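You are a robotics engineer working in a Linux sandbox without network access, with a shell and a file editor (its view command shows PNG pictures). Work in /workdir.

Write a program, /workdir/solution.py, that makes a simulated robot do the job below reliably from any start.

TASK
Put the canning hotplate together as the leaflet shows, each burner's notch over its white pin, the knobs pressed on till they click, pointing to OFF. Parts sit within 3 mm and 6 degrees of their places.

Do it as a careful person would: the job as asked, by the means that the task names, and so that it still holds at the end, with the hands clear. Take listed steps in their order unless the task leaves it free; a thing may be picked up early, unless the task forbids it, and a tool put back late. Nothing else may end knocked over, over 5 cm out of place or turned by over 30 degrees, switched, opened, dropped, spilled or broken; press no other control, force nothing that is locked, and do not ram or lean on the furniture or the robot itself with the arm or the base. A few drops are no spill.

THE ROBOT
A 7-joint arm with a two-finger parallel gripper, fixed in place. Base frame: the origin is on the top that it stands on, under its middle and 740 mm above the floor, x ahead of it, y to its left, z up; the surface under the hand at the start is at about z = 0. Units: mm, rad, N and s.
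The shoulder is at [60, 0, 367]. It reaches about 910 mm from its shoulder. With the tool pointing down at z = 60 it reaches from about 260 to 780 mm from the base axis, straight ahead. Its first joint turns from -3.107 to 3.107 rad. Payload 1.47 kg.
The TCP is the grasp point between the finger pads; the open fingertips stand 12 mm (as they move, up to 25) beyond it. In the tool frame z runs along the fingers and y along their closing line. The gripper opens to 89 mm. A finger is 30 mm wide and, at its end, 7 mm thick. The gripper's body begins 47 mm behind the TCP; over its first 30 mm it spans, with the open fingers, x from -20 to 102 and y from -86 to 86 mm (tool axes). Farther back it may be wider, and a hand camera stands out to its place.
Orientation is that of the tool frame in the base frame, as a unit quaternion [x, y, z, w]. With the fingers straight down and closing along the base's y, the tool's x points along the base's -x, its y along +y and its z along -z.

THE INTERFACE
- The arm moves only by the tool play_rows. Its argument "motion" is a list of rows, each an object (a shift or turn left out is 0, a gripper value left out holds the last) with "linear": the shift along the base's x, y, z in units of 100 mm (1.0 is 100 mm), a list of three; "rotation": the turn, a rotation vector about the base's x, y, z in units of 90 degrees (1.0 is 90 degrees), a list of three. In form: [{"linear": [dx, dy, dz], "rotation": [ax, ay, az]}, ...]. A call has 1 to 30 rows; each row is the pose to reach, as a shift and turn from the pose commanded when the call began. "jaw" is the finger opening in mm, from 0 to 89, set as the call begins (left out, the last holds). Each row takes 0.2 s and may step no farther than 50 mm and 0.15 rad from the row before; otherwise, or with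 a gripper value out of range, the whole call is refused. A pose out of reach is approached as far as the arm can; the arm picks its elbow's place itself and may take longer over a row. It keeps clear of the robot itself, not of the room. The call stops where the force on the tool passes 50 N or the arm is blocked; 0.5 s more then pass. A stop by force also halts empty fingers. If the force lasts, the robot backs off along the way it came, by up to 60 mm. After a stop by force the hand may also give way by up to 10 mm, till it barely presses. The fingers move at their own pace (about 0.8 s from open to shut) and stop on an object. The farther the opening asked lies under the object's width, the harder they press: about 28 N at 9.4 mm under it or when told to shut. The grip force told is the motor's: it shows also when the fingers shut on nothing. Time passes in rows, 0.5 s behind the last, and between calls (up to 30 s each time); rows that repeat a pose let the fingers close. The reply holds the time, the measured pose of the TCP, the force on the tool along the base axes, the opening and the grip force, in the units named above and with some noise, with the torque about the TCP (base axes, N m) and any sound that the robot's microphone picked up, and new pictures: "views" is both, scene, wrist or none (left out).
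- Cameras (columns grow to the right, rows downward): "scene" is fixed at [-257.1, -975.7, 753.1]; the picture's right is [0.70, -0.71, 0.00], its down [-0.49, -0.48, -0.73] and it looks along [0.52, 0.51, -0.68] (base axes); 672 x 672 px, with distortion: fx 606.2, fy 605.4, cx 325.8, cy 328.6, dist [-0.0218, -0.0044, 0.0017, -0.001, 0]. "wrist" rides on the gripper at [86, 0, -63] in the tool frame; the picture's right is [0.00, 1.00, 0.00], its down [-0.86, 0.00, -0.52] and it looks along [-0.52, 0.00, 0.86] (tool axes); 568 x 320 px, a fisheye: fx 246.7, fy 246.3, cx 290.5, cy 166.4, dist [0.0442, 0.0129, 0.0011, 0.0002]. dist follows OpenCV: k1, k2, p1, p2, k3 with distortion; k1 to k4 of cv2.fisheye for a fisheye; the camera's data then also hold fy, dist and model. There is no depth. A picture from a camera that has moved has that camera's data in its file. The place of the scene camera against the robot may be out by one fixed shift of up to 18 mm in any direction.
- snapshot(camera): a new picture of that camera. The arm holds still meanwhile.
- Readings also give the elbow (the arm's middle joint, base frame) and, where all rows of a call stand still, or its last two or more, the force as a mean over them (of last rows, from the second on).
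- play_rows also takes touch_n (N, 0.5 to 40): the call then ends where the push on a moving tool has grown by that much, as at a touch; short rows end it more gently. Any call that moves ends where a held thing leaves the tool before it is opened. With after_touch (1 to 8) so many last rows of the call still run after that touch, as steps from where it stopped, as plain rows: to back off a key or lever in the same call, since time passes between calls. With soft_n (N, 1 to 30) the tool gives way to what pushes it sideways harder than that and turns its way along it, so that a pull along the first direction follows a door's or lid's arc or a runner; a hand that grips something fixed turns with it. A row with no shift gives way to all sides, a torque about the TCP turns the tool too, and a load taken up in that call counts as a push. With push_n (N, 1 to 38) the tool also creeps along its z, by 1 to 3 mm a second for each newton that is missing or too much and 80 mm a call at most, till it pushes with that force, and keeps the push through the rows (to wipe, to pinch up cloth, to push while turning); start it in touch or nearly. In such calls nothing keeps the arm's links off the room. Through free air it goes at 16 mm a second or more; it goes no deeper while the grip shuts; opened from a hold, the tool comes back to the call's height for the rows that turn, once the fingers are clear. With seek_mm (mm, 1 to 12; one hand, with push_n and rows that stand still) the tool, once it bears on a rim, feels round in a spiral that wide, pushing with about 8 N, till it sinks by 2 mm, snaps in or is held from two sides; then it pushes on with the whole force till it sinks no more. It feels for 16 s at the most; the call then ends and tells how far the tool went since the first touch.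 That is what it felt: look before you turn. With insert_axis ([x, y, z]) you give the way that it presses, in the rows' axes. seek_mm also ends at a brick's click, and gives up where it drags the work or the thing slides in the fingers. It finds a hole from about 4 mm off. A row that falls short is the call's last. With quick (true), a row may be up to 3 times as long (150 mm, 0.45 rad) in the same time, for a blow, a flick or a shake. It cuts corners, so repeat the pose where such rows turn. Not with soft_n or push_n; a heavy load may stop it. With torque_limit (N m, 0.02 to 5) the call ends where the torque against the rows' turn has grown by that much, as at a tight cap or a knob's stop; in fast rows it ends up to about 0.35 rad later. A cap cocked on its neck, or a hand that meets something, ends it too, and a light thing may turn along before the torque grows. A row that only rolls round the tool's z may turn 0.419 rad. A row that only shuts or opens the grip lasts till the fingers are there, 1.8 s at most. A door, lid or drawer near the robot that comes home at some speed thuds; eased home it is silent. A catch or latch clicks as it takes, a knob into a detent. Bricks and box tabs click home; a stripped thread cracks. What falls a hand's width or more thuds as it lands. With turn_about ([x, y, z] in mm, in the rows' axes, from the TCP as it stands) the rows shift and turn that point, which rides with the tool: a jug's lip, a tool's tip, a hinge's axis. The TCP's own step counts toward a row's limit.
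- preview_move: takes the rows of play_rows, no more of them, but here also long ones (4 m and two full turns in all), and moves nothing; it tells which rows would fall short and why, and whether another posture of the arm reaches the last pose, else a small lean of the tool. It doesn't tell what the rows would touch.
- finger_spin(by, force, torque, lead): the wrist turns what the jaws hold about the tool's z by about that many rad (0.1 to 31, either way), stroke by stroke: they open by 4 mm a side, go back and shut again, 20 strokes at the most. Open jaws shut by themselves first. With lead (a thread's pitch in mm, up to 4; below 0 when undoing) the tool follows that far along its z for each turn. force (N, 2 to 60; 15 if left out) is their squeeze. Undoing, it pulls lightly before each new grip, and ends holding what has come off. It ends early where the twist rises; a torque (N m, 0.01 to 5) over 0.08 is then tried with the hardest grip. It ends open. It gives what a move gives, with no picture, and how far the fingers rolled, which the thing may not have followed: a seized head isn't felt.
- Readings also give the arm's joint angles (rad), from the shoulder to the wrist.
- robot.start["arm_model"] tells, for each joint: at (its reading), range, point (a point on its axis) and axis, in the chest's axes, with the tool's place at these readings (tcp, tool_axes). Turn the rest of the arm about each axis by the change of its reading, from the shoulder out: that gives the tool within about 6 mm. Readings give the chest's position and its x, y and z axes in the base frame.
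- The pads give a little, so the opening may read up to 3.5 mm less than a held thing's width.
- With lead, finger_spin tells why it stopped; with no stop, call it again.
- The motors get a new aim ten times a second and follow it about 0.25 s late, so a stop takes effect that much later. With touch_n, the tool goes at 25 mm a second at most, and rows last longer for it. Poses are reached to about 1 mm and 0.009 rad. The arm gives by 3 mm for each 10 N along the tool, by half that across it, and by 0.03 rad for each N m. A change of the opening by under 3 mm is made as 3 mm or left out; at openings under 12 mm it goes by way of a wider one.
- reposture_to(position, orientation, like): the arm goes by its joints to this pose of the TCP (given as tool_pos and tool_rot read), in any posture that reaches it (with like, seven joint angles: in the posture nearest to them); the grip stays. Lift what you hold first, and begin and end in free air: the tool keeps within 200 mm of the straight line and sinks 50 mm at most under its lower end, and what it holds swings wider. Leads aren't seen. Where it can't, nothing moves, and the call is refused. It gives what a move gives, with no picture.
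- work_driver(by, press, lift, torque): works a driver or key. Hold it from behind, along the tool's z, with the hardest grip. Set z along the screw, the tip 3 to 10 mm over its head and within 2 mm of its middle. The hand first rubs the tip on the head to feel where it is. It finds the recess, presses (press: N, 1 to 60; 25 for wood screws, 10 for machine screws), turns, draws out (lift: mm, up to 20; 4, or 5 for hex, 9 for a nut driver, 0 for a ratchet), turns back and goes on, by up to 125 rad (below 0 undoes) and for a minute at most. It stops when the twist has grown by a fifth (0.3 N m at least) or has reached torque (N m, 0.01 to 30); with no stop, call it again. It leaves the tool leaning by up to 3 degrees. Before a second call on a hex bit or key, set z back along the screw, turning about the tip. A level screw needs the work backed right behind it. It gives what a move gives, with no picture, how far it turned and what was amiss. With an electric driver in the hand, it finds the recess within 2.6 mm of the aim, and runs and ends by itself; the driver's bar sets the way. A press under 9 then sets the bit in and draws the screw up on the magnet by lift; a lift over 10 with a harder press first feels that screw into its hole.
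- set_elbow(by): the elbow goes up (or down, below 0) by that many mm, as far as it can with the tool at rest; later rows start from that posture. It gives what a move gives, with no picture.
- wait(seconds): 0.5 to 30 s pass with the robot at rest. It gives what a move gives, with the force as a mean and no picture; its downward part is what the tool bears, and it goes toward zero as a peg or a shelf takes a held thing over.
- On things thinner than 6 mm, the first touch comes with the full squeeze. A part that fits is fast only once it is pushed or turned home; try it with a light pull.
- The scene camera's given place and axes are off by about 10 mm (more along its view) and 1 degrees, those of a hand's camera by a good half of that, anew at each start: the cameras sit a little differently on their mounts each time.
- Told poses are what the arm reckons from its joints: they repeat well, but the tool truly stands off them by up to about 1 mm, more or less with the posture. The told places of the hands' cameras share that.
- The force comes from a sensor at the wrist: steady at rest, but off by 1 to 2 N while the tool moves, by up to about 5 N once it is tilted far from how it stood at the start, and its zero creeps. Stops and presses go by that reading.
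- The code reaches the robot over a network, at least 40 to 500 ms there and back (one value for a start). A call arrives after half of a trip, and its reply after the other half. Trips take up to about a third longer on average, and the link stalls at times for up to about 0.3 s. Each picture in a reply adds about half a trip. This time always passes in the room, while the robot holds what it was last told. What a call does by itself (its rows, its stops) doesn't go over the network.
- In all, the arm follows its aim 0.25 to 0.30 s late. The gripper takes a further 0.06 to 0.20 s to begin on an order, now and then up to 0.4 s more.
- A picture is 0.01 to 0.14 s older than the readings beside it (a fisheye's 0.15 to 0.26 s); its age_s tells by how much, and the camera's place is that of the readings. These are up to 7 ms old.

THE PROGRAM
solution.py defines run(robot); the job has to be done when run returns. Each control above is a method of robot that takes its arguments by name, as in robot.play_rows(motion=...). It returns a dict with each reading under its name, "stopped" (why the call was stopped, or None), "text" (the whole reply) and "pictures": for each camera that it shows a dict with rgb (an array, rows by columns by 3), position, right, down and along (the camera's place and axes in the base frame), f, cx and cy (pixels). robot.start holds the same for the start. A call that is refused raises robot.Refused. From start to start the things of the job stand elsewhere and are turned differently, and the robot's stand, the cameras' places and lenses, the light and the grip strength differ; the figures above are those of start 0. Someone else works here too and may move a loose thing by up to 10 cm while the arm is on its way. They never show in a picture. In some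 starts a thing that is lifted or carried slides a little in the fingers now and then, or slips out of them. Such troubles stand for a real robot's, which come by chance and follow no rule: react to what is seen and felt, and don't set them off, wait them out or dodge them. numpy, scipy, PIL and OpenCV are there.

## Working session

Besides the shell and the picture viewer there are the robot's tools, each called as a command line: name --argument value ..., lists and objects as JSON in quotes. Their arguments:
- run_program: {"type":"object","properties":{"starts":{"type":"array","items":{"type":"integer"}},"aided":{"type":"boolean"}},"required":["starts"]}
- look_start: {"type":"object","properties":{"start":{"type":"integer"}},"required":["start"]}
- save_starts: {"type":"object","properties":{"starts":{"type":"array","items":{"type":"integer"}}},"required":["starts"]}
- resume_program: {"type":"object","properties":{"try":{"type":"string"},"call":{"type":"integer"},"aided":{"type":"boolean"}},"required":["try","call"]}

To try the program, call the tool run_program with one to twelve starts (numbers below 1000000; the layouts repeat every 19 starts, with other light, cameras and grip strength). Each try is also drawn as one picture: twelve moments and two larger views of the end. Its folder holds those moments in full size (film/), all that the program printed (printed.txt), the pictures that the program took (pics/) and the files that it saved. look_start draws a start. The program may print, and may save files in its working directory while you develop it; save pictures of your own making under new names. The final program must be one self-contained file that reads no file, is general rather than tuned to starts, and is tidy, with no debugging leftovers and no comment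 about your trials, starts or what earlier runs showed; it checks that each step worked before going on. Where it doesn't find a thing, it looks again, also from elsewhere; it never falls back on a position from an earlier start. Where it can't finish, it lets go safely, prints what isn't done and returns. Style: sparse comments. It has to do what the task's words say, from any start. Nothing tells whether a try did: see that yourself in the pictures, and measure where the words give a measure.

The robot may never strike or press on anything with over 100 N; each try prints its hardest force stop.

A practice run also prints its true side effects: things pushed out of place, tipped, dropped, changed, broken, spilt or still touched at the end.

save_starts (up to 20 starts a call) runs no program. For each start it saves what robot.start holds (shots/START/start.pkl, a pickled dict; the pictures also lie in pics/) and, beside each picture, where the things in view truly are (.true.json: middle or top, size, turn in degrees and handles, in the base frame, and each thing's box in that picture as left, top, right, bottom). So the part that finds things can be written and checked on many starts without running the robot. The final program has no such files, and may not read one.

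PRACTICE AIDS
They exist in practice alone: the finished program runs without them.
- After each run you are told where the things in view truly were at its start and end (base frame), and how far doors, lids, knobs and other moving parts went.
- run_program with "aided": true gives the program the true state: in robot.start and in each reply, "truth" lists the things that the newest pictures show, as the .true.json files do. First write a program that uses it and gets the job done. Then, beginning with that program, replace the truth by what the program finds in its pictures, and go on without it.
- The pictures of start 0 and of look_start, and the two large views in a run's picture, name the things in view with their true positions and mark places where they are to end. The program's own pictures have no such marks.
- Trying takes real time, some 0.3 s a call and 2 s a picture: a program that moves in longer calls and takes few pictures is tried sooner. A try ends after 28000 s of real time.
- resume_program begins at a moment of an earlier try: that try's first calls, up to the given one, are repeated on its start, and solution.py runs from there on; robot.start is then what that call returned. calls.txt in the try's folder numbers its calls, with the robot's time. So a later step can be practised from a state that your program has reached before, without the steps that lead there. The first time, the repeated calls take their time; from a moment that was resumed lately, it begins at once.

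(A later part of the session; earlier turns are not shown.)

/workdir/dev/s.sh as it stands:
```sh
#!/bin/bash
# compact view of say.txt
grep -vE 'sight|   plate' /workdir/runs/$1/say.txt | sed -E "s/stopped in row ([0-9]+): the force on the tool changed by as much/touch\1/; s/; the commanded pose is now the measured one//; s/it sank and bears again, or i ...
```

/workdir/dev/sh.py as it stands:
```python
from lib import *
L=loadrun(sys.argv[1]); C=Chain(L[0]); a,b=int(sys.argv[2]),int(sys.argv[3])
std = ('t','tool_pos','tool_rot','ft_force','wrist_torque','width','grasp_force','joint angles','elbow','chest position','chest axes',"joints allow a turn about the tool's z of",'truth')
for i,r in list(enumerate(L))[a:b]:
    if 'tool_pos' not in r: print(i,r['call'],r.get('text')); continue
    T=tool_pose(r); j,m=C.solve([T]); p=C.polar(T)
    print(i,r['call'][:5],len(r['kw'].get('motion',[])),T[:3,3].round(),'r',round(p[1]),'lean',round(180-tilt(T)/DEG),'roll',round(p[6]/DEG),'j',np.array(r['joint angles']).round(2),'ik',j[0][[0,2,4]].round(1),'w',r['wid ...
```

run_program --starts '[0,8,4,14,15,1]' --aided true

```text
start 0: the program ran to its end; ended at 431 s after 185 calls; force stops 0; side effects: none; picture: runs/016_start0/film.png
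truly, at the start (base frame, mm): canning hotplate middle [270.0, -330.0, 40.0], turned -90.0 degrees; drip ring middle [187.0, 55.0, 16.0], turned -90.0 degrees; large burner head middle [285.0, -580.0, 19.0], turned -125.0 degrees; large burner cap middle [380.0, -80.0, 16.0], turned -90.0 degrees; pan support middle [357.0, 66.0, 28.0], turned 8.0 degrees; drip ring middle [103.0, -696.0, 14.0], turned -112.0 degrees; small burner head middle [285.0, -80.0, 19.0], turned -55.0 degrees; small burner cap middle [373.0, -574.0, 16.0], turned -105.0 degrees; pan support middle [391.0, -737.0, 28.0], turned 136.0 degrees; canning hotplate knob middle [180.0, -80.0, 21.0], turned -50.0 degrees; canning hotplate knob middle [91.0, -576.0, 13.0], turned 93.0 degrees
truly, at the end (base frame, mm): canning hotplate middle [270.0, -330.0, 40.0], turned -90.0 degrees; drip ring middle [290.0, -244.0, 66.0], turned -161.0 degrees; large burner head middle [290.0, -244.0, 71.0], turned -90.0 degrees; large burner cap middle [291.0, -244.0, 84.0], turned -135.0 degrees; pan support middle [290.0, -244.0, 82.0], turned -90.0 degrees; drip ring middle [291.0, -416.0, 66.0], turned -81.0 degrees; small burner head middle [290.0, -416.0, 71.0], turned -88.0 degrees; small burner cap middle [290.0, -416.0, 84.0], turned -104.0 degrees; pan support middle [290.0, -416.0, 82.0], turned 180.0 degrees; canning hotplate knob middle [179.0, -244.0, 73.0], turned -90.0 degrees; canning hotplate knob middle [179.0, -416.0, 73.0], turned -89.0 degrees; canning hotplate leaflet middle [530.0, -330.0, 133.0], turned -90.0 degrees; burner board middle [275.0, 5.0, 4.0], turned -90.0 degrees
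calls 186 real 841 cpu 37 sim 430.7

start 8: the program ran to its end; ended at 459 s after 199 calls; force stops 0; side effects: none; picture: runs/016_start8/film.png
truly, at the start (base frame, mm): canning hotplate middle [284.0, -340.0, 40.0], turned -91.0 degrees; drip ring middle [187.0, 55.0, 16.0], turned -90.0 degrees; large burner head middle [305.0, -627.0, 19.0], turned -102.0 degrees; large burner cap middle [380.0, -80.0, 16.0], turned -90.0 degrees; pan support middle [381.0, 117.0, 28.0], turned -152.0 degrees; drip ring middle [130.0, -717.0, 16.0], turned 65.0 degrees; small burner head middle [276.0, -104.0, 19.0], turned 83.0 degrees; small burner cap middle [380.0, -580.0, 16.0], turned -90.0 degrees; pan support middle [357.0, -772.0, 28.0], turned -58.0 degrees; canning hotplate knob middle [180.0, -80.0, 21.0], turned -50.0 degrees; canning hotplate knob middle [114.0, -568.0, 18.0], turned 59.0 degrees; canning hotplate leaflet middle [530.0, -330.0, 133.0], turned -90.0 degrees; second burner board middle [275.0, -665.0, 4.0], turned -90.0 degrees
truly, at the end (base frame, mm): canning hotplate middle [284.0, -340.0, 40.0], turned -91.0 degrees; drip ring middle [305.0, -255.0, 66.0], turned -164.0 degrees; large burner head middle [305.0, -254.0, 71.0], turned -91.0 degrees; large burner cap middle [306.0, -254.0, 84.0], turned -120.0 degrees; pan support middle [306.0, -254.0, 82.0], turned 179.0 degrees; drip ring middle [303.0, -426.0, 66.0], turned 94.0 degrees; small burner head middle [304.0, -426.0, 71.0], turned -91.0 degrees; small burner cap middle [303.0, -426.0, 84.0], turned -90.0 degrees; pan support middle [304.0, -427.0, 82.0], turned -1.0 degrees; canning hotplate knob middle [194.0, -253.0, 73.0], turned -91.0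 degrees; canning hotplate knob middle [192.0, -425.0, 73.0], turned -90.0 degrees; canning hotplate leaflet middle [530.0, -330.0, 133.0], turned -90.0 degrees; burner board middle [275.0, 5.0, 4.0], turned -90.0 degrees; second burner board middle [275.0, -665.0, 4.0], turned -90.0 degrees
calls 200 real 776 cpu 38 sim 458.8

start 4: the program ran to its end; ended at 399 s after 183 calls; force stops 0; side effects: none; picture: runs/016_start4/film.png
truly, at the start (base frame, mm): canning hotplate middle [320.0, 120.0, 40.0], turned -90.0 degrees; drip ring middle [237.0, 505.0, 16.0], turned -90.0 degrees; large burner head middle [349.0, -133.0, 19.0], turned 167.0 degrees; large burner cap middle [424.0, 387.0, 16.0], turned 131.0 degrees; pan support middle [460.0, 567.0, 28.0], turned 175.0 degrees; drip ring middle [189.0, -281.0, 16.0], turned -30.0 degrees; small burner head middle [337.0, 425.0, 19.0], turned -180.0 degrees; small burner cap middle [451.0, -138.0, 16.0], turned -125.0 degrees; pan support middle [460.0, -284.0, 28.0], turned 49.0 degrees; canning hotplate knob middle [230.0, 370.0, 21.0], turned -50.0 degrees; canning hotplate knob middle [244.0, -118.0, 21.0], turned -110.0 degrees; burner board middle [325.0, 455.0, 4.0], turned -90.0 degrees; canning hotplate leaflet middle [580.0, 120.0, 133.0], turned -90.0 degrees
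truly, at the end (base frame, mm): canning hotplate middle [320.0, 120.0, 40.0], turned -90.0 degrees; drip ring middle [340.0, 205.0, 66.0], turned -118.0 degrees; large burner head middle [340.0, 206.0, 71.0], turned -89.0 degrees; large burner cap middle [340.0, 206.0, 84.0], turned 117.0 degrees; pan support middle [340.0, 207.0, 82.0], turned 180.0 degrees; drip ring middle [340.0, 34.0, 66.0], turned 46.0 degrees; small burner head middle [341.0, 34.0, 71.0], turned -91.0 degrees; small burner cap middle [340.0, 34.0, 84.0], turned -95.0 degrees; pan support middle [340.0, 34.0, 82.0], turned 90.0 degrees; canning hotplate knob middle [229.0, 206.0, 73.0], turned -90.0 degrees; canning hotplate knob middle [229.0, 34.0, 73.0], turned -90.0 degrees; canning hotplate leaflet middle [580.0, 120.0, 133.0], turned -90.0 degrees; second burner board middle [325.0, -215.0, 4.0], turned -90.0 degrees; burner board middle [325.0, 455.0, 4.0], turned -90.0 degrees
calls 184 real 742 cpu 32 sim 398.8

start 14: the program ran to its end; ended at 75 s after 34 calls; force stops 0; side effects: none; picture: runs/016_start14/film.png
truly, at the start (base frame, mm): canning hotplate middle [270.0, -330.0, 40.0], turned -90.0 degrees; drip ring middle [187.0, 55.0, 16.0], turned -90.0 degrees; large burner head middle [279.0, -568.0, 19.0], turned 75.0 degrees; large burner cap middle [359.0, -78.0, 16.0], turned -117.0 degrees; pan support middle [401.0, 65.0, 28.0], turned -18.0 degrees; drip ring middle [172.0, -708.0, 16.0], turned -126.0 degrees; small burner head middle [274.0, -69.0, 19.0], turned -106.0 degrees; small burner cap middle [415.0, -599.0, 16.0], turned 159.0 degrees; pan support middle [413.0, -740.0, 28.0], turned 131.0 degrees; canning hotplate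 knob middle [180.0, -80.0, 21.0], turned -50.0 degrees; canning hotplate knob middle [116.0, -585.0, 18.0], turned 128.0 degrees; canning hotplate leaflet middle [530.0, -330.0, 133.0], turned -90.0 degrees; burner board middle [275.0, 5.0, 4.0], turned -90.0 degrees; yellow napkin middle [542.0, 122.0, 20.0], its own corners [[589.0, 223.0, 5.0], [538.0, 141.0, 1.0], [531.0, 23.0, 1.0], [548.0, 141.0, 63.0]], 17% lying open
truly, at the end (base frame, mm): canning hotplate middle [270.0, -330.0, 40.0], turned -90.0 degrees; drip ring middle [187.0, 55.0, 16.0], turned -90.0 degrees; large burner head middle [279.0, -568.0, 19.0], turned 75.0 degrees; large burner cap middle [359.0, -78.0, 16.0], turned -117.0 degrees; pan support middle [401.0, 65.0, 28.0], turned -18.0 degrees; drip ring middle [172.0, -708.0, 16.0], turned -126.0 degrees; small burner head middle [274.0, -69.0, 19.0], turned -106.0 degrees; small burner cap middle [415.0, -599.0, 16.0], turned 159.0 degrees; pan support middle [413.0, -740.0, 28.0], turned 131.0 degrees; canning hotplate knob middle [180.0, -80.0, 21.0], turned -50.0 degrees; canning hotplate knob middle [116.0, -585.0, 18.0], turned 128.0 degrees; burner board middle [275.0, 5.0, 4.0], turned -90.0 degrees; yellow napkin middle [542.0, 122.0, 20.0], its own corners [[589.0, 223.0, 5.0], [538.0, 141.0, 1.0], [531.0, 23.0, 1.0], [548.0, 141.0, 63.0]], 17% lying open
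Traceback (most recent call last):
  File "solution.py", line 1311, in run
    try: _run(TAP)
         ~~~~^^^^^
  File "solution.py", line 1264, in run
    fitter.install(shape, place)
    ~~~~~~~~~~~~~~^^^^^^^^^^^^^^
  File "solution.py", line 1216, in install
    self.examine(item)
    ~~~~~~~~~~~~^^^^^^
  File "solution.py", line 1035, in examine
    view = self.look(aim, (125 + 1.3 * item.shape.radius) * (1 + attempt / 4), (None, 70 * DEG, -70 * DEG, 0)[attempt])
  File "solution.py", line 944, in look
    self.travel(tools[np.argmin(cost)], 89)
    ~~~~~~~~~~~^^^^^^^^^^^^^^^^^^^^^^^^^^^^
  File "solution.py", line 926, in travel
    raise Trouble(f"the arm did not get there ({stopped})")
<run_path>.Trouble: the arm did not get there (out of reach)

calls 35 real 121 cpu 10 sim 75.2

start 15: the program ran to its end; ended at 60 s after 26 calls; force stops 0; side effects: none; picture: runs/016_start15/film.png
truly, at the start (base frame, mm): canning hotplate middle [274.0, -334.0, 40.0], turned -89.0 degrees; drip ring middle [187.0, 55.0, 16.0], turned -90.0 degrees; large burner head middle [271.0, -606.0, 19.0], turned -151.0 degrees; large burner cap middle [383.0, -64.0, 16.0], turned -76.0 degrees; pan support middle [365.0, 126.0, 28.0], turned -168.0 degrees; drip ring middle [115.0, -695.0, 15.0], turned -4.0 degrees; small burner head middle [289.0, -108.0, 19.0], turned 70.0 degrees; small burner cap middle [379.0, -564.0, 16.0], turned -89.0 degrees; pan support middle [388.0, -755.0, 28.0], turned -39.0 degrees; canning hotplate knob middle [180.0, -80.0, 21.0], turned -50.0 degrees; canning hotplate knob middle [67.0, -567.0, 13.0], turned 38.0 degrees; canning hotplate leaflet middle [530.0, -330.0, 133.0], turned -90.0 degrees
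truly, at the end (base frame, mm): canning hotplate middle [274.0, -334.0, 40.0], turned -89.0 degrees; drip ring middle [187.0, 55.0, 16.0], turned -90.0 degrees; large burner head middle [271.0, -606.0, 19.0], turned -151.0 degrees; large burner cap middle [383.0, -64.0, 16.0], turned -76.0 degrees; pan support middle [365.0, 126.0, 28.0], turned -168.0 degrees; drip ring middle [115.0, -695.0, 15.0], turned -4.0 degrees; small burner head middle [289.0, -108.0, 19.0], turned 70.0 degrees; small burner cap middle [379.0, -564.0, 16.0], turned -89.0 degrees; pan support middle [388.0, -755.0, 28.0], turned -39.0 degrees; canning hotplate knob middle [180.0, -80.0, 21.0], turned -50.0 degrees; canning hotplate knob middle [67.0, -567.0, 13.0], turned 38.0 degrees; burner board middle [275.0, 5.0, 4.0], turned -90.0 degrees; yellow napkin middle [541.0, 122.0, 21.0], its own corners [[591.0, 221.0, 6.0], [539.0, 141.0, 1.0], [532.0, 23.0, 1.0], [547.0, 140.0, 64.0]], 17% lying open
Traceback (most recent call last):
  File "solution.py", line 1311, in run
    try: _run(TAP)
         ~~~~^^^^^
  File "solution.py", line 1264, in run
    fitter.install(shape, place)
    ~~~~~~~~~~~~~~^^^^^^^^^^^^^^
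  File "solution.py", line 1216, in install
    self.examine(item)
    ~~~~~~~~~~~~^^^^^^
  File "solution.py", line 1035, in examine
    view = self.look(aim, (125 + 1.3 * item.shape.radius) * (1 + attempt / 4), (None, 70 * DEG, -70 * DEG, 0)[attempt])
  File "solution.py", line 944, in look
    self.travel(tools[np.argmin(cost)], 89)
    ~~~~~~~~~~~^^^^^^^^^^^^^^^^^^^^^^^^^^^^
  File "solution.py", line 926, in travel
    raise Trouble(f"the arm did not get there ({stopped})")
<run_path>.Trouble: the arm did not get there (out of reach)

calls 27 real 97 cpu 9 sim 59.9

start 1: the program ran to its end; ended at 71 s after 30 calls; force stops 0; side effects: none; picture: runs/016_start1/film.png
truly, at the start (base frame, mm): canning hotplate middle [270.0, -330.0, 40.0], turned -90.0 degrees; drip ring middle [187.0, 55.0, 16.0], turned -90.0 degrees; large burner head middle [285.0, -580.0, 19.0], turned -125.0 degrees; large burner cap middle [380.0, -80.0, 16.0], turned -90.0 degrees; pan support middle [397.0, 98.0, 28.0], turned -3.0 degrees; drip ring middle [162.0, -759.0, 16.0], turned -69.0 degrees; small burner head middle [291.0, -22.0, 19.0], turned 31.0 degrees; small burner cap middle [383.0, -593.0, 16.0], turned 11.0 degrees; pan support middle [348.0, -713.0, 32.0], turned -90.0 degrees; canning hotplate knob middle [180.0, -80.0, 21.0], turned -50.0 degrees; canning hotplate knob middle [117.0, -587.0, 19.0], turned 14.0 degrees; canning hotplate leaflet middle [530.0, -330.0, 133.0], turned -90.0 degrees
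truly, at the end (base frame, mm): canning hotplate middle [270.0, -330.0, 40.0], turned -90.0 degrees; drip ring middle [187.0, 55.0, 16.0], turned -90.0 degrees; large burner head middle [285.0, -580.0, 19.0], turned -125.0 degrees; large burner cap middle [380.0, -80.0, 16.0], turned -90.0 degrees; pan support middle [397.0, 98.0, 28.0], turned -3.0 degrees; drip ring middle [162.0, -759.0, 16.0], turned -69.0 degrees; small burner head middle [291.0, -22.0, 19.0], turned 31.0 degrees; small burner cap middle [383.0, -593.0, 16.0], turned 11.0 degrees; pan support middle [348.0, -713.0, 32.0], turned -90.0 degrees; canning hotplate knob middle [180.0, -80.0, 21.0], turned -50.0 degrees; canning hotplate knob middle [117.0, -587.0, 19.0], turned 14.0 degrees; burner board middle [275.0, 5.0, 4.0], turned -90.0 degrees; yellow napkin middle [541.0, 122.0, 21.0], its own corners [[591.0, 221.0, 6.0], [539.0, 141.0, 1.0], [532.0, 23.0, 1.0], [547.0, 140.0, 64.0]], 17% lying open
Traceback (most recent call last):
  File "solution.py", line 1311, in run
    try: _run(TAP)
         ~~~~^^^^^
  File "solution.py", line 1264, in run
    fitter.install(shape, place)
    ~~~~~~~~~~~~~~^^^^^^^^^^^^^^
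  File "solution.py", line 1216, in install
    self.examine(item)
    ~~~~~~~~~~~~^^^^^^
  File "solution.py", line 1035, in examine
    view = self.look(aim, (125 + 1.3 * item.shape.radius) * (1 + attempt / 4), (None, 70 * DEG, -70 * DEG, 0)[attempt])
  File "solution.py", line 944, in look
    self.travel(tools[np.argmin(cost)], 89)
    ~~~~~~~~~~~^^^^^^^^^^^^^^^^^^^^^^^^^^^^
  File "solution.py", line 926, in travel
    raise Trouble(f"the arm did not get there ({stopped})")
<run_path>.Trouble: the arm did not get there (out of reach)

calls 31 real 107 cpu 10 sim 70.4
```

```bash
cd /workdir/dev; python3 sh.py 016_start14 20 36 | cut -c1-270; echo; python3 sh.py 016_start15 17 25 | cut -c1-270; echo; python3 sh.py 016_start1 19 29 | cut -c1-270; for s in 0 8 4; do echo; ./s.sh 016_start$s 170 | grep -E "TROUB|seek|press|wide|elbow|block"; done
```

```text
20 play_ 10 [ 206. -343.  204.] r 373 lean 26 roll -107 j [ 1.3   0.12 -2.66  2.59  0.76  0.78  1.08] ik [-1.3 -0.   0.7] w 88.8 []
21 play_ 1 [ 207. -343.  204.] r 373 lean 26 roll -107 j [ 1.3   0.13 -2.66  2.59  0.77  0.78  1.09] ik [-1.3 -0.   0.7] w 88.8 ['mean force: [-0.16, 0.06, -0.41]']
22 play_ 11 [ 280. -631.  302.] r 668 lean 24 roll -47 j [ 1.64 -0.57 -2.66  1.48 -0.73  1.    1.31] ik [-1.1 -0.1 -0.4] w 88.8 []
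23 play_ 1 [ 280. -630.  302.] r 667 lean 24 roll -48 j [ 1.64 -0.57 -2.66  1.49 -0.72  1.    1.31] ik [-1.1 -0.1 -0.4] w 88.8 ['mean force: [-0.47, 0.29, 0.85]']
24 play_ 15 [ 390. -138.  305.] r 357 lean 13 roll -44 j [ 2.1   0.58 -2.44  2.57  0.22  0.92  0.63] ik [-0.3  0.  -0.2] w 88.8 []
25 play_ 8 [272.  -2. 306.] r 212 lean 12 roll -42 j [ 2.05  1.76 -2.39  2.84  0.84  1.77 -0.13] ik [ 0.1  0.  -0.1] w 88.8 []
26 set_e 0 [272.  -2. 306.] r 212 lean 12 roll -42 j [ 2.05  1.76 -2.39  2.84  0.84  1.77 -0.13] ik [ 0.1  0.  -0.1] w 88.8 ['out of reach, approached as far as the arm can: row 1']
27 play_ 1 [272.  -2. 306.] r 212 lean 12 roll -42 j [ 2.05  1.76 -2.39  2.84  0.84  1.77 -0.13] ik [ 0.1  0.  -0.1] w 88.8 ['mean force: [-0.15, -0.07, 0.09]']
28 play_ 6 [247.  49. 265.] r 193 lean 0 roll -21 j [ 2.08  1.84 -2.28  2.86  0.94  2.02 -0.71] ik [ 0.3 -0.   0. ] w 88.8 []
29 set_e 0 [247.  48. 265.] r 193 lean 0 roll -21 j [ 2.08  1.84 -2.28  2.86  0.94  2.02 -0.71] ik [ 0.3 -0.   0. ] w 88.8 ['out of reach, approached as far as the arm can: row 1']
30 play_ 1 [247.  48. 265.] r 193 lean 0 roll -21 j [ 2.08  1.84 -2.28  2.86  0.94  2.02 -0.71] ik [ 0.3 -0.   0. ] w 88.8 ['mean force: [0.07, -0.21, 0.13]']
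31 play_ 14 [248.  92. 211.] r 209 lean 13 roll -86 j [ 2.13  2.03 -1.98  2.72  1.13  2.22  0.35] ik [ 0.5  0.  -0. ] w 19.6 ["out of reach, approached as far as the arm can: row 10 (row 10: the arm would meet the robot's body; short by "]
32 play_ 6 [247.  92. 212.] r 208 lean 14 roll -87 j [ 2.13  2.03 -1.98  2.72  1.12  2.22  0.35] ik [ 0.5  0.  -0. ] w 88.8 ["out of reach, approached as far as the arm can: row 1 (row 1: the arm would meet the robot's body; short by 17"]
33 play_ 6 [247.  92. 212.] r 208 lean 14 roll -87 j [ 2.13  2.03 -1.98  2.72  1.12  2.22  0.35] ik [ 0.5  0.  -0. ] w 88.8 ["out of reach, approached as far as the arm can: row 1 (row 1: the arm would meet the robot's body; short by 18"]
34 play_ 6 [247.  92. 212.] r 208 lean 14 roll -87 j [ 2.13  2.03 -1.98  2.72  1.12  2.22  0.35] ik [ 0.5  0.  -0. ] w 88.8 ["out of reach, approached as far as the arm can: row 1 (row 1: the arm would meet the robot's body; short by 18"]

17 play_ 11 [ 286. -636.  301.] r 675 lean 24 roll -48 j [ 1.63 -0.61 -2.62  1.44 -0.75  1.03  1.31] ik [-1.1 -0.1 -0.4] w 88.7 []
18 play_ 1 [ 286. -635.  301.] r 674 lean 24 roll -48 j [ 1.63 -0.61 -2.62  1.44 -0.75  1.03  1.31] ik [-1.1 -0.1 -0.4] w 88.7 ['mean force: [0.13, 0.31, -0.08]']
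19 play_ 16 [ 377. -118.  304.] r 338 lean 12 roll -43 j [ 2.15  0.67 -2.45  2.62  0.29  0.95  0.56] ik [-0.3  0.1 -0.2] w 88.7 []
20 set_e 0 [ 378. -119.  304.] r 339 lean 12 roll -43 j [ 2.79  0.51 -3.05  2.62 -0.17  0.93  0.94] ik [-0.3  0.1 -0.2] w 88.7 ['out of reach, approached as far as the arm can: row 1']
21 play_ 7 [272.  -7. 304.] r 212 lean 12 roll -42 j [ 2.9   1.23 -2.82  2.95  0.19  1.24  0.61] ik [ 0.1  0.  -0.1] w 88.7 []
22 play_ 1 [272.  -7. 305.] r 212 lean 12 roll -42 j [ 2.9   1.23 -2.82  2.94  0.19  1.24  0.61] ik [ 0.1  0.  -0.1] w 88.7 ['mean force: [0.29, 0.16, 0.06]']
23 play_ 6 [249.  41. 290.] r 193 lean 15 roll -68 j [ 3.06  1.28 -2.61  2.95  0.27  1.33  1.03] ik [ 0.4  0.1 -0.2] w 88.7 ["out of reach, approached as far as the arm can: row 2 (row 2: the arm would meet the robot's body; short by 12"]
24 play_ 5 [249.  40. 290.] r 193 lean 15 roll -67 j [ 3.06  1.28 -2.62  2.95  0.27  1.33  1.02] ik [ 0.4  0.1 -0.2] w 88.7 ["out of reach, approached as far as the arm can: row 1 (row 1: the arm would meet the robot's body; short by 27"]

19 play_ 15 [ 390. -141.  304.] r 359 lean 12 roll -43 j [ 2.05  0.59 -2.41  2.56  0.26  0.92  0.59] ik [-0.4  0.  -0.2] w 88.8 []
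20 set_e 0 [ 390. -141.  304.] r 359 lean 12 roll -43 j [ 2.38  0.48 -2.71  2.56  0.01  0.9   0.79] ik [-0.4  0.  -0.2] w 88.8 ['out of reach, approached as far as the arm can: row 1']
21 play_ 8 [274.  -4. 304.] r 214 lean 12 roll -41 j [ 2.06  1.76 -2.39  2.86  0.85  1.75 -0.12] ik [ 0.1  0.  -0.1] w 88.8 []
22 set_e 0 [274.  -4. 304.] r 214 lean 12 roll -41 j [ 2.06  1.76 -2.39  2.85  0.85  1.75 -0.12] ik [ 0.1  0.  -0.1] w 88.8 ['out of reach, approached as far as the arm can: row 1']
23 play_ 1 [274.  -4. 304.] r 214 lean 12 roll -41 j [ 2.06  1.76 -2.39  2.85  0.85  1.75 -0.12] ik [ 0.1  0.  -0.1] w 88.8 ['mean force: [0.21, -0.17, -0.26]']
24 play_ 6 [248.  49. 263.] r 194 lean 0 roll -21 j [ 2.07  1.86 -2.27  2.86  0.96  2.04 -0.72] ik [ 0.3  0.  -0. ] w 88.8 []
25 set_e 0 [248.  49. 263.] r 194 lean 0 roll -21 j [ 2.07  1.86 -2.27  2.86  0.96  2.04 -0.72] ik [ 0.3  0.  -0. ] w 88.8 ['out of reach, approached as far as the arm can: row 1']
26 play_ 1 [248.  49. 263.] r 194 lean 0 roll -21 j [ 2.07  1.86 -2.27  2.86  0.96  2.04 -0.72] ik [ 0.3  0.  -0. ] w 88.8 ['mean force: [0.24, -0.21, -0.02]']
27 play_ 14 [246.  91. 204.] r 207 lean 13 roll -86 j [ 2.14  2.06 -1.96  2.74  1.16  2.23  0.34] ik [ 0.5  0.  -0. ] w 18.9 ["out of reach, approached as far as the arm can: row 10 (row 10: the arm would meet the robot's body; short by "]
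28 play_ 6 [246.  91. 205.] r 207 lean 13 roll -86 j [ 2.14  2.05 -1.96  2.74  1.16  2.23  0.34] ik [ 0.5  0.  -0. ] w 88.5 ["out of reach, approached as far as the arm can: row 1 (row 1: the arm would meet the robot's body; short by 19"]

[14 t30] elbow [-0.084, -0.518, -1.372, 2.644, -0.094, 0.588, 1.709] [-1.4 -0.1 -0. 2.6 0.7 0.7 1.1]
[22 t53] elbow [-0.206, -0.611, -0.513, 2.655, -0.817, 1.025, 1.613] [-0.9 -0.5 0.1 2.7 -0.4 0.8 1.3]
[36 t80] TROUBLE the drip ring slipped out of the fingers
[41 t90] elbow [-0.215, -0.422, 1.253, 2.916, 0.269, 0.768, 2.365] [0.8 -0.2 0. 2.9 -0.3 0.8 2.8]
[51 t112] wide 0.24 0.96 [1.7 0.5 -6. 1.4 -2.4 -0.2]
[103 t227] wide 0.67 0.71 [-0.1 0.4 -0.2 0.3 0. -0.]
[116 t257] wide 0.83 0.85 [1.1 -0.5 0.7 -0.1 -0. 0.]
[131 t292] wide 0.83 0.84 [-0.7 -0.2 0.9 -0. 0. -0.1]
[146 t326] wide 0.17 0.91 [19. -0.7 -12.4 -0.5 -24. 0.1]
[147 t330] elbow [-2.578, 0.726, 1.124, 2.429, 0.361, 0.367, -1.913] [-1.6 0.3 0.2 2.3 1.2 0.8 -2.5]
[164 t374] press gap -0.4 ['mean force: [-0.71, 1.61, 8.56]', 'went: [-0.2, -0.8, -1.3]', 'heard: snap', 'stopped in row 10: sank']
[170 t389] elbow [-0.86, 0.93, -0.784, 1.717, 0.841, 0.871, 1.065] [-1.5 0.7 0. 1.8 0. 0.7 1.6]
[180 t423] press gap 0.7 ['mean force: [-0.15, 2.26, 8.25]', 'went: [0.0, -0.5, -1.5]', 'heard: snap', 'stopped in row 10: sank']

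[12 t26] elbow [0.77, 0.764, -1.374, 2.435, 0.565, 0.661, 1.22] [-0.6 0.1 -0.1 2.4 -0.7 0.7 2.1]
[15 t32] elbow [0.061, -0.555, -1.461, 2.602, -0.178, 0.585, 1.78] [-1.3 -0.1 -0. 2.6 0.7 0.7 1.1]
[20 t46] elbow [1.77, 0.7, -2.07, 2.503, 0.368, 0.86, 0.867] [-0.3 -0.3 0.1 2.5 -0.4 0.9 1.5]
[23 t55] elbow [1.285, 1.401, -2.042, 2.635, 0.969, 1.257, 0.276] [-0.7 -0.6 0.1 2.7 -0.4 0.9 1.3]
[29 t70] elbow [1.063, 1.34, -2.805, 2.944, 0.333, 1.524, -0.106] [-1.6 -1.3 -0. 3. 0. 1.4 0.3]
[35 t89] elbow [1.37, -0.827, -0.538, 2.754, -0.878, 1.19, 1.696] [0.6 -0.7 0.1 2.8 -0.4 0.9 1.3]
[47 t111] wide 0.25 0.89 [1.9 -1.6 -2.9 0.3 -2.4 0.2]
[60 t143] wide 0.64 0.84 [0.6 1. -0.1 -0.7 -0.2 0.]
[80 t188] elbow [-0.225, 0.724, -1.072, 1.674, 0.396, 0.819, 0.674] [-1. 0.4 -0.1 1.7 -0.4 0.8 1.2]
[88 t207] elbow [0.576, -1.625, -1.325, 2.782, -1.169, 1.62, -1.122] [-0.6 -0.5 -0.1 2.9 0.2 0.8 -2.2]
[90 t210] elbow [0.538, -0.654, -1.527, 2.88, -0.887, 0.667, -1.491] [-0.6 -0.1 -0.1 2.9 0.4 0.5 -2.4]
[115 t265] wide 0.73 0.73 [0.2 -0.1 0. -0.3 0. -0.]
[122 t284] elbow [-0.511, 1.215, -0.892, 1.269, 0.955, 1.065, 0.599] [-1.1 1. -0. 1.3 -0. 0.8 1.]
[129 t297] wide 0.82 0.82 [-0.4 0.5 0.7 0.3 -0. 0.]
[144 t331] wide 0.84 0.85 [0.6 -0.6 0.2 0. -0.1 -0.2]
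[176 t404] press gap -0.4 ['mean force: [-2.19, 1.93, 9.12]', 'went: [-0.2, 0.2, -9.9]', 'heard: snap', 'stopped in row 10: sank']
[183 t416] TROUBLE the knob has moved
[194 t449] press gap -0.3 ['mean force: [0.16, 1.64, 8.66]', 'went: [-0.6, 0.5, -1.3]', 'heard: snap', 'stopped in row 10: sank']

[14 t29] elbow [0.572, -0.672, -0.916, 2.92, -0.096, 0.723, 1.548] [-0.1 -0.5 -0.1 2.9 0.6 0.8 1.1]
[24 t55] elbow [0.501, 0.853, 0.901, 1.984, -0.977, 0.901, -0.106] [1.4 0.6 -0. 2.1 -0.1 0.6 -0.7]
[31 t67] wide 0.71 0.93 [1.2 -2.2 0.1 -0.9 0.3 -0.]
[76 t160] elbow [-0.003, 0.668, 0.88, 2.128, -0.52, 0.607, -1.105] [0.8 0.4 0.1 2.1 0.3 0.6 -1.7]
[80 t170] elbow [1.691, 0.712, -0.709, 2.018, 0.691, 0.698, 1.819] [1. 0.5 -0. 2.1 -0. 0.6 2.3]
[100 t210] wide 0.79 0.79 [-0.5 -0.1 0.8 0.5 -0.7 0.2]
[162 t355] press gap -0.9 ['mean force: [-2.52, -1.56, 9.61]', 'went: [0.6, -0.8, -1.3]', 'heard: snap', 'stopped in row 10: sank']
[175 t380] wide 0.77 0.79 [-1. -0.2 0.2 0. 1.6 0.4]
[177 t391] press gap -0.5 ['mean force: [-0.77, -1.1, 10.39]', 'went: [0.5, 0.5, -1.3]', 'heard: snap', 'stopped in row 10: sank']
[181 t397] elbow [-0.138, -0.806, 0.557, 2.841, 0.548, 0.878, -0.417] [0.4 -0.7 -0. 2.9 0. 0.8 -0.]
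```

```bash
cd /workdir; ls; wc -l src/*.py; cat src/00_head.py src/10_geom.py src/20_view.py src/25_room.py
```

```text
__pycache__
dev
pics
runs
shots
solution.py
src
start0
   14 src/00_head.py
   90 src/10_geom.py
  206 src/20_view.py
   61 src/25_room.py
  276 src/30_parts.py
  177 src/40_arm.py
   56 src/50_find.py
  391 src/60_job.py
 1271 total
"""Assembles the canning hotplate: drip rings, burner heads, caps, pan supports, knobs."""
from collections import namedtuple
from contextlib import suppress
from functools import cache, cached_property
from itertools import pairwise, product

import cv2
import numpy as np
from scipy.ndimage import median_filter, uniform_filter1d
from scipy.spatial import ConvexHull
from scipy.spatial.transform import Rotation

UP = np.array([0., 0., 1.])
DEG = np.pi / 180


# ---------------------------------------------------------------- poses

def rot(vector):
    return Rotation.from_rotvec(vector).as_matrix()


def rotvec(T):
    return Rotation.from_matrix(T[..., :3, :3]).as_rotvec()


def pose(position=(0, 0, 0), turn=(0, 0, 0)):
    T = np.eye(4)
    T[:3, :3], T[:3, 3] = rot(turn), position
    return T


def upright(x, y, z, yaw=0.):
    return pose((x, y, z), (0, 0, yaw))


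def spun(yaw):
    return upright(0, 0, 0, yaw)


def inv(T):
    return np.linalg.inv(T)


def apply(T, points):
    return np.asarray(points, float) @ T[:3, :3].T + T[:3, 3]


def raised(T, height):
    return pose(UP * height) @ T


def nudged(T, step):
    return T @ pose(step[:3], step[3:6])


def offset(T, other):
    D = inv(T) @ other
    return np.r_[D[:3, 3], rotvec(D)]


def norm(v):
    return np.linalg.norm(v, axis=-1)


def unit(v):
    return v / (norm(v)[..., None] + 1e-12)


def distance(A, B):
    return norm(A[:3, 3] - B[:3, 3])


def angle(A, B):
    return norm(offset(A, B)[3:])


def wrap(a, period=2 * np.pi):
    return (a + period / 2) % period - period / 2


def heading(T):
    return np.arctan2(T[1, 0] - T[0, 1], T[0, 0] + T[1, 1])


def tilt(T):
    return np.arccos(np.clip(T[2, 2], -1, 1))


def around(angles, radius=1., z=0.):
    return np.stack(np.broadcast_arrays(radius * np.cos(angles), radius * np.sin(angles), z), -1)


def circle(radius, z, count):
    return around(np.arange(count) * 2 * np.pi / count, radius, z)


def fingertip(width):
    """How far the fingertips stand beyond the TCP: the fingers swing on an arc."""
    return np.sqrt(55 ** 2 - ((width - 18) / 2) ** 2) - 30


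def tool_pose(reply):
    return pose(reply["tool_pos"], Rotation.from_quat(reply["tool_rot"]).as_rotvec())


# ---------------------------------------------------------------- pictures

class Solid:
    """A convex body: its faces, and points along its edges with the two faces that meet there."""

    def __init__(self, corners, spacing=3.):
        self.corners = corners = np.asarray(corners, float)
        hull = ConvexHull(corners)
        self.planes = np.unique(hull.equations.round(4), axis=0)
        normals, samples = hull.equations[:, :3], []
        for i, k in product(range(len(normals)), range(3)):
            j = hull.neighbors[i, k]
            if j > i and normals[i] @ normals[j] < 0.9999:
                a, b = corners[np.delete(hull.simplices[i], k)]
                count = max(1, round(norm(b - a) / spacing))
                samples += [(a + (b - a) * (n + .5) / count, b - a, normals[i], normals[j]) for n in range(count)]
        self.points, self.tangents, self.left, self.right = np.array(samples).transpose(1, 0, 2)

    def outline(self, eye):
        sight = eye - self.points
        keep = ((self.left * sight).sum(1) > 0) != ((self.right * sight).sum(1) > 0)
        outward = unit(np.cross(self.tangents[keep], sight[keep]))
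        sign = np.sign((outward * (self.left + self.right)[keep]).sum(1))
        return self.points[keep], outward * sign[:, None]

    def entry(self, eye, points, margin=0.):
        """Where the sight lines enter the body: 1 is at the point, infinity is never."""
        rate = (points - eye) @ self.planes[:, :3].T
        t = (margin - self.planes[:, :3] @ eye - self.planes[:, 3]) / np.where(rate == 0, 1e-9, rate)
        enter, leave = np.where(rate < 0, t, 0).max(1), np.where(rate >= 0, t, np.inf).min(1)
        return np.where(enter < leave, enter, np.inf)


def block(xs, ys, zs, spacing=3.):
    return Solid(list(product(xs, ys, zs)), spacing)


def lathe(profile, at=(0, 0, 0), sides=48):
    return Solid(np.vstack([circle(r / np.cos(np.pi / sides), z, sides) for r, z in profile]) + at)


def finger_boxes(width):
    """Extents along x, y and z, in the tool frame, of the parts of both fingers."""
    tip = fingertip(width)
    parts = ((15, 0, 7, -18, 0), (15, 0, 12, -42, -18), (17, 4, 26, -62, -38), (17, 4, 40, -75, -55))
    return [((-x, x), (side * (width / 2 + inner), side * (width / 2 + outer)), (tip + back, tip + front))
            for x, inner, outer, back, front in parts for side in (-1, 1)]


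class View:
    """A wrist picture, with the camera's told place corrected by the error of its mount."""

    def __init__(self, reply, mount):
        picture = reply["pictures"]["wrist"]
        self.image = picture["rgb"].astype(np.float32)
        axes = np.array([picture["right"], picture["down"], picture["along"]]).T
        self.told = pose(picture["position"], rotvec(axes))
        self.camera = self.told @ mount
        self.focal = np.array([picture["f"], picture["fy"]])
        self.centre = np.array([picture["cx"], picture["cy"]])
        self.bend = np.r_[1, picture["dist"]][::-1]
        self.tool = tool_pose(reply)
        self.fingers = [block(*box, spacing=99) for box in finger_boxes(reply["width"])]

    @property
    def eye(self):
        return self.camera[:3, 3]

    def project(self, points, camera=None):
        q = apply(inv(self.camera if camera is None else camera), points)
        theta = np.arctan2(norm(q[..., :2]), q[..., 2])
        return unit(q[..., :2]) * (theta * np.polyval(self.bend, theta ** 2))[..., None] * self.focal + self.centre

    def colours(self, pixels):
        grid = pixels.astype(np.float32)
        return np.maximum(cv2.remap(self.image, grid, None, cv2.INTER_CUBIC, borderMode=cv2.BORDER_REPLICATE), 0)

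    def framed(self, pixels, border=4):
        size = np.array(self.image.shape[1::-1])
        inside = ((pixels > border) & (pixels < size - 1 - border)).all(-1)
        return inside & (norm((pixels - self.centre) / self.focal) < 1.08)

    def shows(self, points, others=()):
        """Which points lie in the picture, clear of the fingers and not behind the other things."""
        seen = self.framed(self.project(points))
        for solids, T, depth in [(self.fingers, self.tool, 9.)] + list(others):
            eye, local = apply(inv(T), self.eye), apply(inv(T), points)
            for solid in solids:
                seen &= solid.entry(eye, local, 1.) > depth
        return seen

    def flat(self, height, middle, half, step):
        """The picture laid out on a level plane: the points, their colours and which of them are seen."""
        grid = np.arange(-half, half + step / 2, step)
        points = np.stack(np.meshgrid(middle[0] + grid, middle[1] + grid, [height], indexing="ij"), -1)[:, :, 0]
        pixels = self.project(points)
        free = np.ones(self.image.shape[:2], np.float32)
        for solid in self.fingers:
            corners = self.project(apply(self.tool, np.vstack([solid.corners, solid.points])))
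            cv2.fillConvexPoly(free, cv2.convexHull(corners.astype(np.int32)), 0)
        free = cv2.remap(cv2.erode(free, np.ones((5, 5))), pixels.astype(np.float32), None, cv2.INTER_NEAREST)
        return points, self.colours(pixels), self.framed(pixels, 2) & (free > 0)


def darkness(rgb):
    return -np.log(rgb.mean(-1) + 25)


def redness(rgb):
    return np.log((rgb[..., 0] + 15) / (rgb[..., 1] + 15))


def yellowness(rgb):
    return 2 * (rgb[..., 1] - rgb[..., 2]) / (rgb[..., 1] + rgb[..., 2] + 30)


def find_edges(view, shape, T, reach, others=()):
    """For the shape's edge points in sight: the nearest fitting edge in the picture, across each."""
    points, outward, toned = shape.edges(apply(inv(T), view.eye))
    seen = view.shows(apply(T, points), others)
    points, outward, toned = points[seen], outward[seen], toned[seen]
    if not len(points):
        return points, np.zeros((0, 2)), np.zeros(0), np.zeros(0)
    pixels = view.project(apply(T, points))
    normals = unit(view.project(apply(T, points + outward)) - pixels)
    steps = np.arange(-reach - 2, reach + 2.1, .5)
    colours = view.colours(pixels[:, None] + normals[:, None] * steps[:, None])
    light = colours ** 2.2  # the lens blurs in linear light
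    slope = norm(light[:, 4:] - light[:, :-4])
    before, middle, after = slope[:, 1:-3], slope[:, 2:-2], slope[:, 3:-1]
    contrast = norm(colours[:, 7:-1] - colours[:, 1:-7])
    strength = contrast / (contrast + 50) * ((middle >= before) & (middle > after) & (contrast > 15))
    if shape.tone:
        tone = shape.tone(colours)
        strength *= np.where(toned[:, None], np.clip((tone[:, :-8] - tone[:, 8:]) / .5, 0, 1), 1)
    best = np.arange(len(points)), np.argmax(strength * np.exp(-.5 * (steps[4:-4] / reach) ** 2), 1)
    fine = (before - after)[best] / np.minimum((before - 2 * middle + after)[best], -1e-6) / 4
    gap = steps[4:-4][best[1]] + np.clip(fine, -.5, .5)
    return points, normals, (pixels * normals).sum(1) + gap, np.minimum(strength[best] / .5, 1)


def misfit(view, T, found, camera=None):
    points, normals, levels, _ = found
    return (view.project(apply(T, points), camera) * normals).sum(1) - levels


def descend(residuals, weights, sigma, x, scale):
    """Reweighted Gauss-Newton steps on edge residuals (px), with a prior of sigma round x = 0."""
    for _ in range(3):
        r = residuals(x)
        J = np.array([residuals(x + h) - r for h in np.eye(len(x)) * 1e-4]).T / 1e-4
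        w = weights / (1 + (r / scale) ** 2) ** 2
        x = x - np.linalg.solve(J.T * w @ J + np.diag(sigma ** -2), J.T @ (w * r) + x / sigma ** 2)
    return x


def fit(shape, T, views, slack, reaches=(8, 5, 3, 2, 2), others=(), anchor=None):
    """Moves the shape onto its edges in the views. Returns its pose and the share of its edges that match.

    slack tells by how much (mm and degrees) it may be off from T, along and about the anchor's axes."""
    anchor = T if anchor is None else anchor
    rest, sigma = inv(anchor) @ T, np.r_[slack[:3], np.multiply(slack[3:], DEG), .3]
    x, match = np.zeros(7), 0.
    for reach in reaches:
        found = [find_edges(view, shape, T, reach, others) for view in views]
        strength = np.concatenate([f[3] for f in found])
        if len(strength) < 6:
            return anchor @ rest, 0.

        def residuals(x):  # x[6] is the blur that makes a thing look larger or smaller
            return np.concatenate([misfit(view, nudged(anchor, x) @ rest, f) for view, f in zip(views, found)]) + x[6]

        weights = np.concatenate([f[3] * min(3, 150 / max(len(f[3]), 1)) for f in found])
        x = descend(residuals, weights, sigma, x, .6 * reach)
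        T = nudged(anchor, x) @ rest
        match = np.mean((np.abs(residuals(x)) < 1.2) & (strength > .3))
    return T, match


def polar_grid(reach, step):
    grid = np.arange(-int(reach / step), int(reach / step) + 1) * step
    return grid[:, None] + 1j * grid


def mean_over(values, inner, outer, step, harmonic=0):
    """At each point, the mean of the values over a ring round it."""
    grid = polar_grid(outer, step)
    kernel = (np.abs(grid) >= inner) & (np.abs(grid) <= outer)
    kernel = kernel / kernel.sum() * np.exp(-1j * harmonic * np.angle(grid))
    total = cv2.filter2D(values.real.astype(np.float32), -1, kernel.real)
    return total - cv2.filter2D(values.imag.astype(np.float32), -1, kernel.imag) if harmonic else total


def roundness(colours, radius, step):
    """At each point, how well the edges round it follow a circle of that radius."""
    gradient = cv2.Sobel(colours, -1, 0, 1) + 1j * cv2.Sobel(colours, -1, 1, 0)
    squares = (gradient ** 2).sum(-1)
    return mean_over(squares / (np.abs(squares) + 50 ** 2), radius - 2, radius + 2, step, 2)


def peaks(score, threshold, apart, most):
    score = score.astype(np.float32)
    top = (score > threshold) & (score == cv2.dilate(score, np.ones((2 * apart + 1,) * 2)))
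    return sorted(map(tuple, np.argwhere(top)), key=lambda at: -score[at])[:most]


# ---------------------------------------------------------------- room to move

def box(T, xs, ys, zs):
    low, high = np.sort([xs, ys, zs]).T
    return inv(T @ pose((low + high) / 2)), (high - low) / 2, None


def post(T, radius, zs, bore=None):
    bore = -radius if bore is None else bore
    half = np.array([radius - bore, radius, zs[1] - zs[0]]) / 2
    return inv(T @ pose(UP * np.mean(zs))), half, (radius + bore) / 2


def gaps_to(obstacle, points):
    T, half, radius = obstacle
    gaps = np.abs(apply(T, points))
    if radius is not None:
        gaps[..., 0], gaps[..., 1] = np.abs(norm(gaps[..., :2]) - radius), 0
    gaps -= half
    return norm(np.maximum(gaps, 0)) + np.minimum(gaps.max(-1), 0)


def clearance(frames, points, obstacles, enough=40.):
    """For each frame, the least distance from the obstacles of the points that ride with it."""
    frames = np.asarray(frames)
    least = np.full(len(frames), enough)
    for group in (points[norm(points) < 75], points[norm(points) >= 75]):
        if len(group):
            middle = group.mean(0)
            middles, size = frames[:, :3, :3] @ middle + frames[:, :3, 3], norm(group - middle).max()
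            world = group @ frames[:, :3, :3].transpose(0, 2, 1) + frames[:, None, :3, 3]
            for obstacle in obstacles:
                near = gaps_to(obstacle, middles) < size + least
                least[near] = np.minimum(least[near], gaps_to(obstacle, world[near]).min(1))
    return least


def skin(extents, spacing):
    """Points on the faces of a box."""
    axes = [np.linspace(a, b, int(abs(b - a) / spacing) + 2) for a, b in extents]
    points = np.array(list(product(*axes)))
    return points[(np.abs(points[:, :, None] - np.array(extents)) < 1e-6).any((1, 2))]


@cache
def hand_points(*widths):
    """The fingers at these openings, and with some room to spare the camera, the gripper and the wrist."""
    body = [((20, 108), (-36, 36), (-104, -41)), ((-42, 42), (-58, 58), (-150, -66)),
            ((-52, 52), (-52, 52), (-290, -150))]
    fingers = [skin(extents, 6 if i < 4 else 12) for width in widths for i, extents in enumerate(finger_boxes(width))]
    return np.vstack(fingers + [skin(extents, 26) for extents in body])


def hand(yaw, lean=0.):
    """Fingers down and the camera on the side of yaw, leaning so that the fingers point to that side."""
    return spun(yaw) @ pose(turn=(0, -lean, 0)) @ pose(turn=(np.pi, 0, 0))


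STAND = [box(np.eye(4), (-150, 136), (-130, 200), (55, 100)), post(upright(60, 0, 0), 70, (100, 450))]
```

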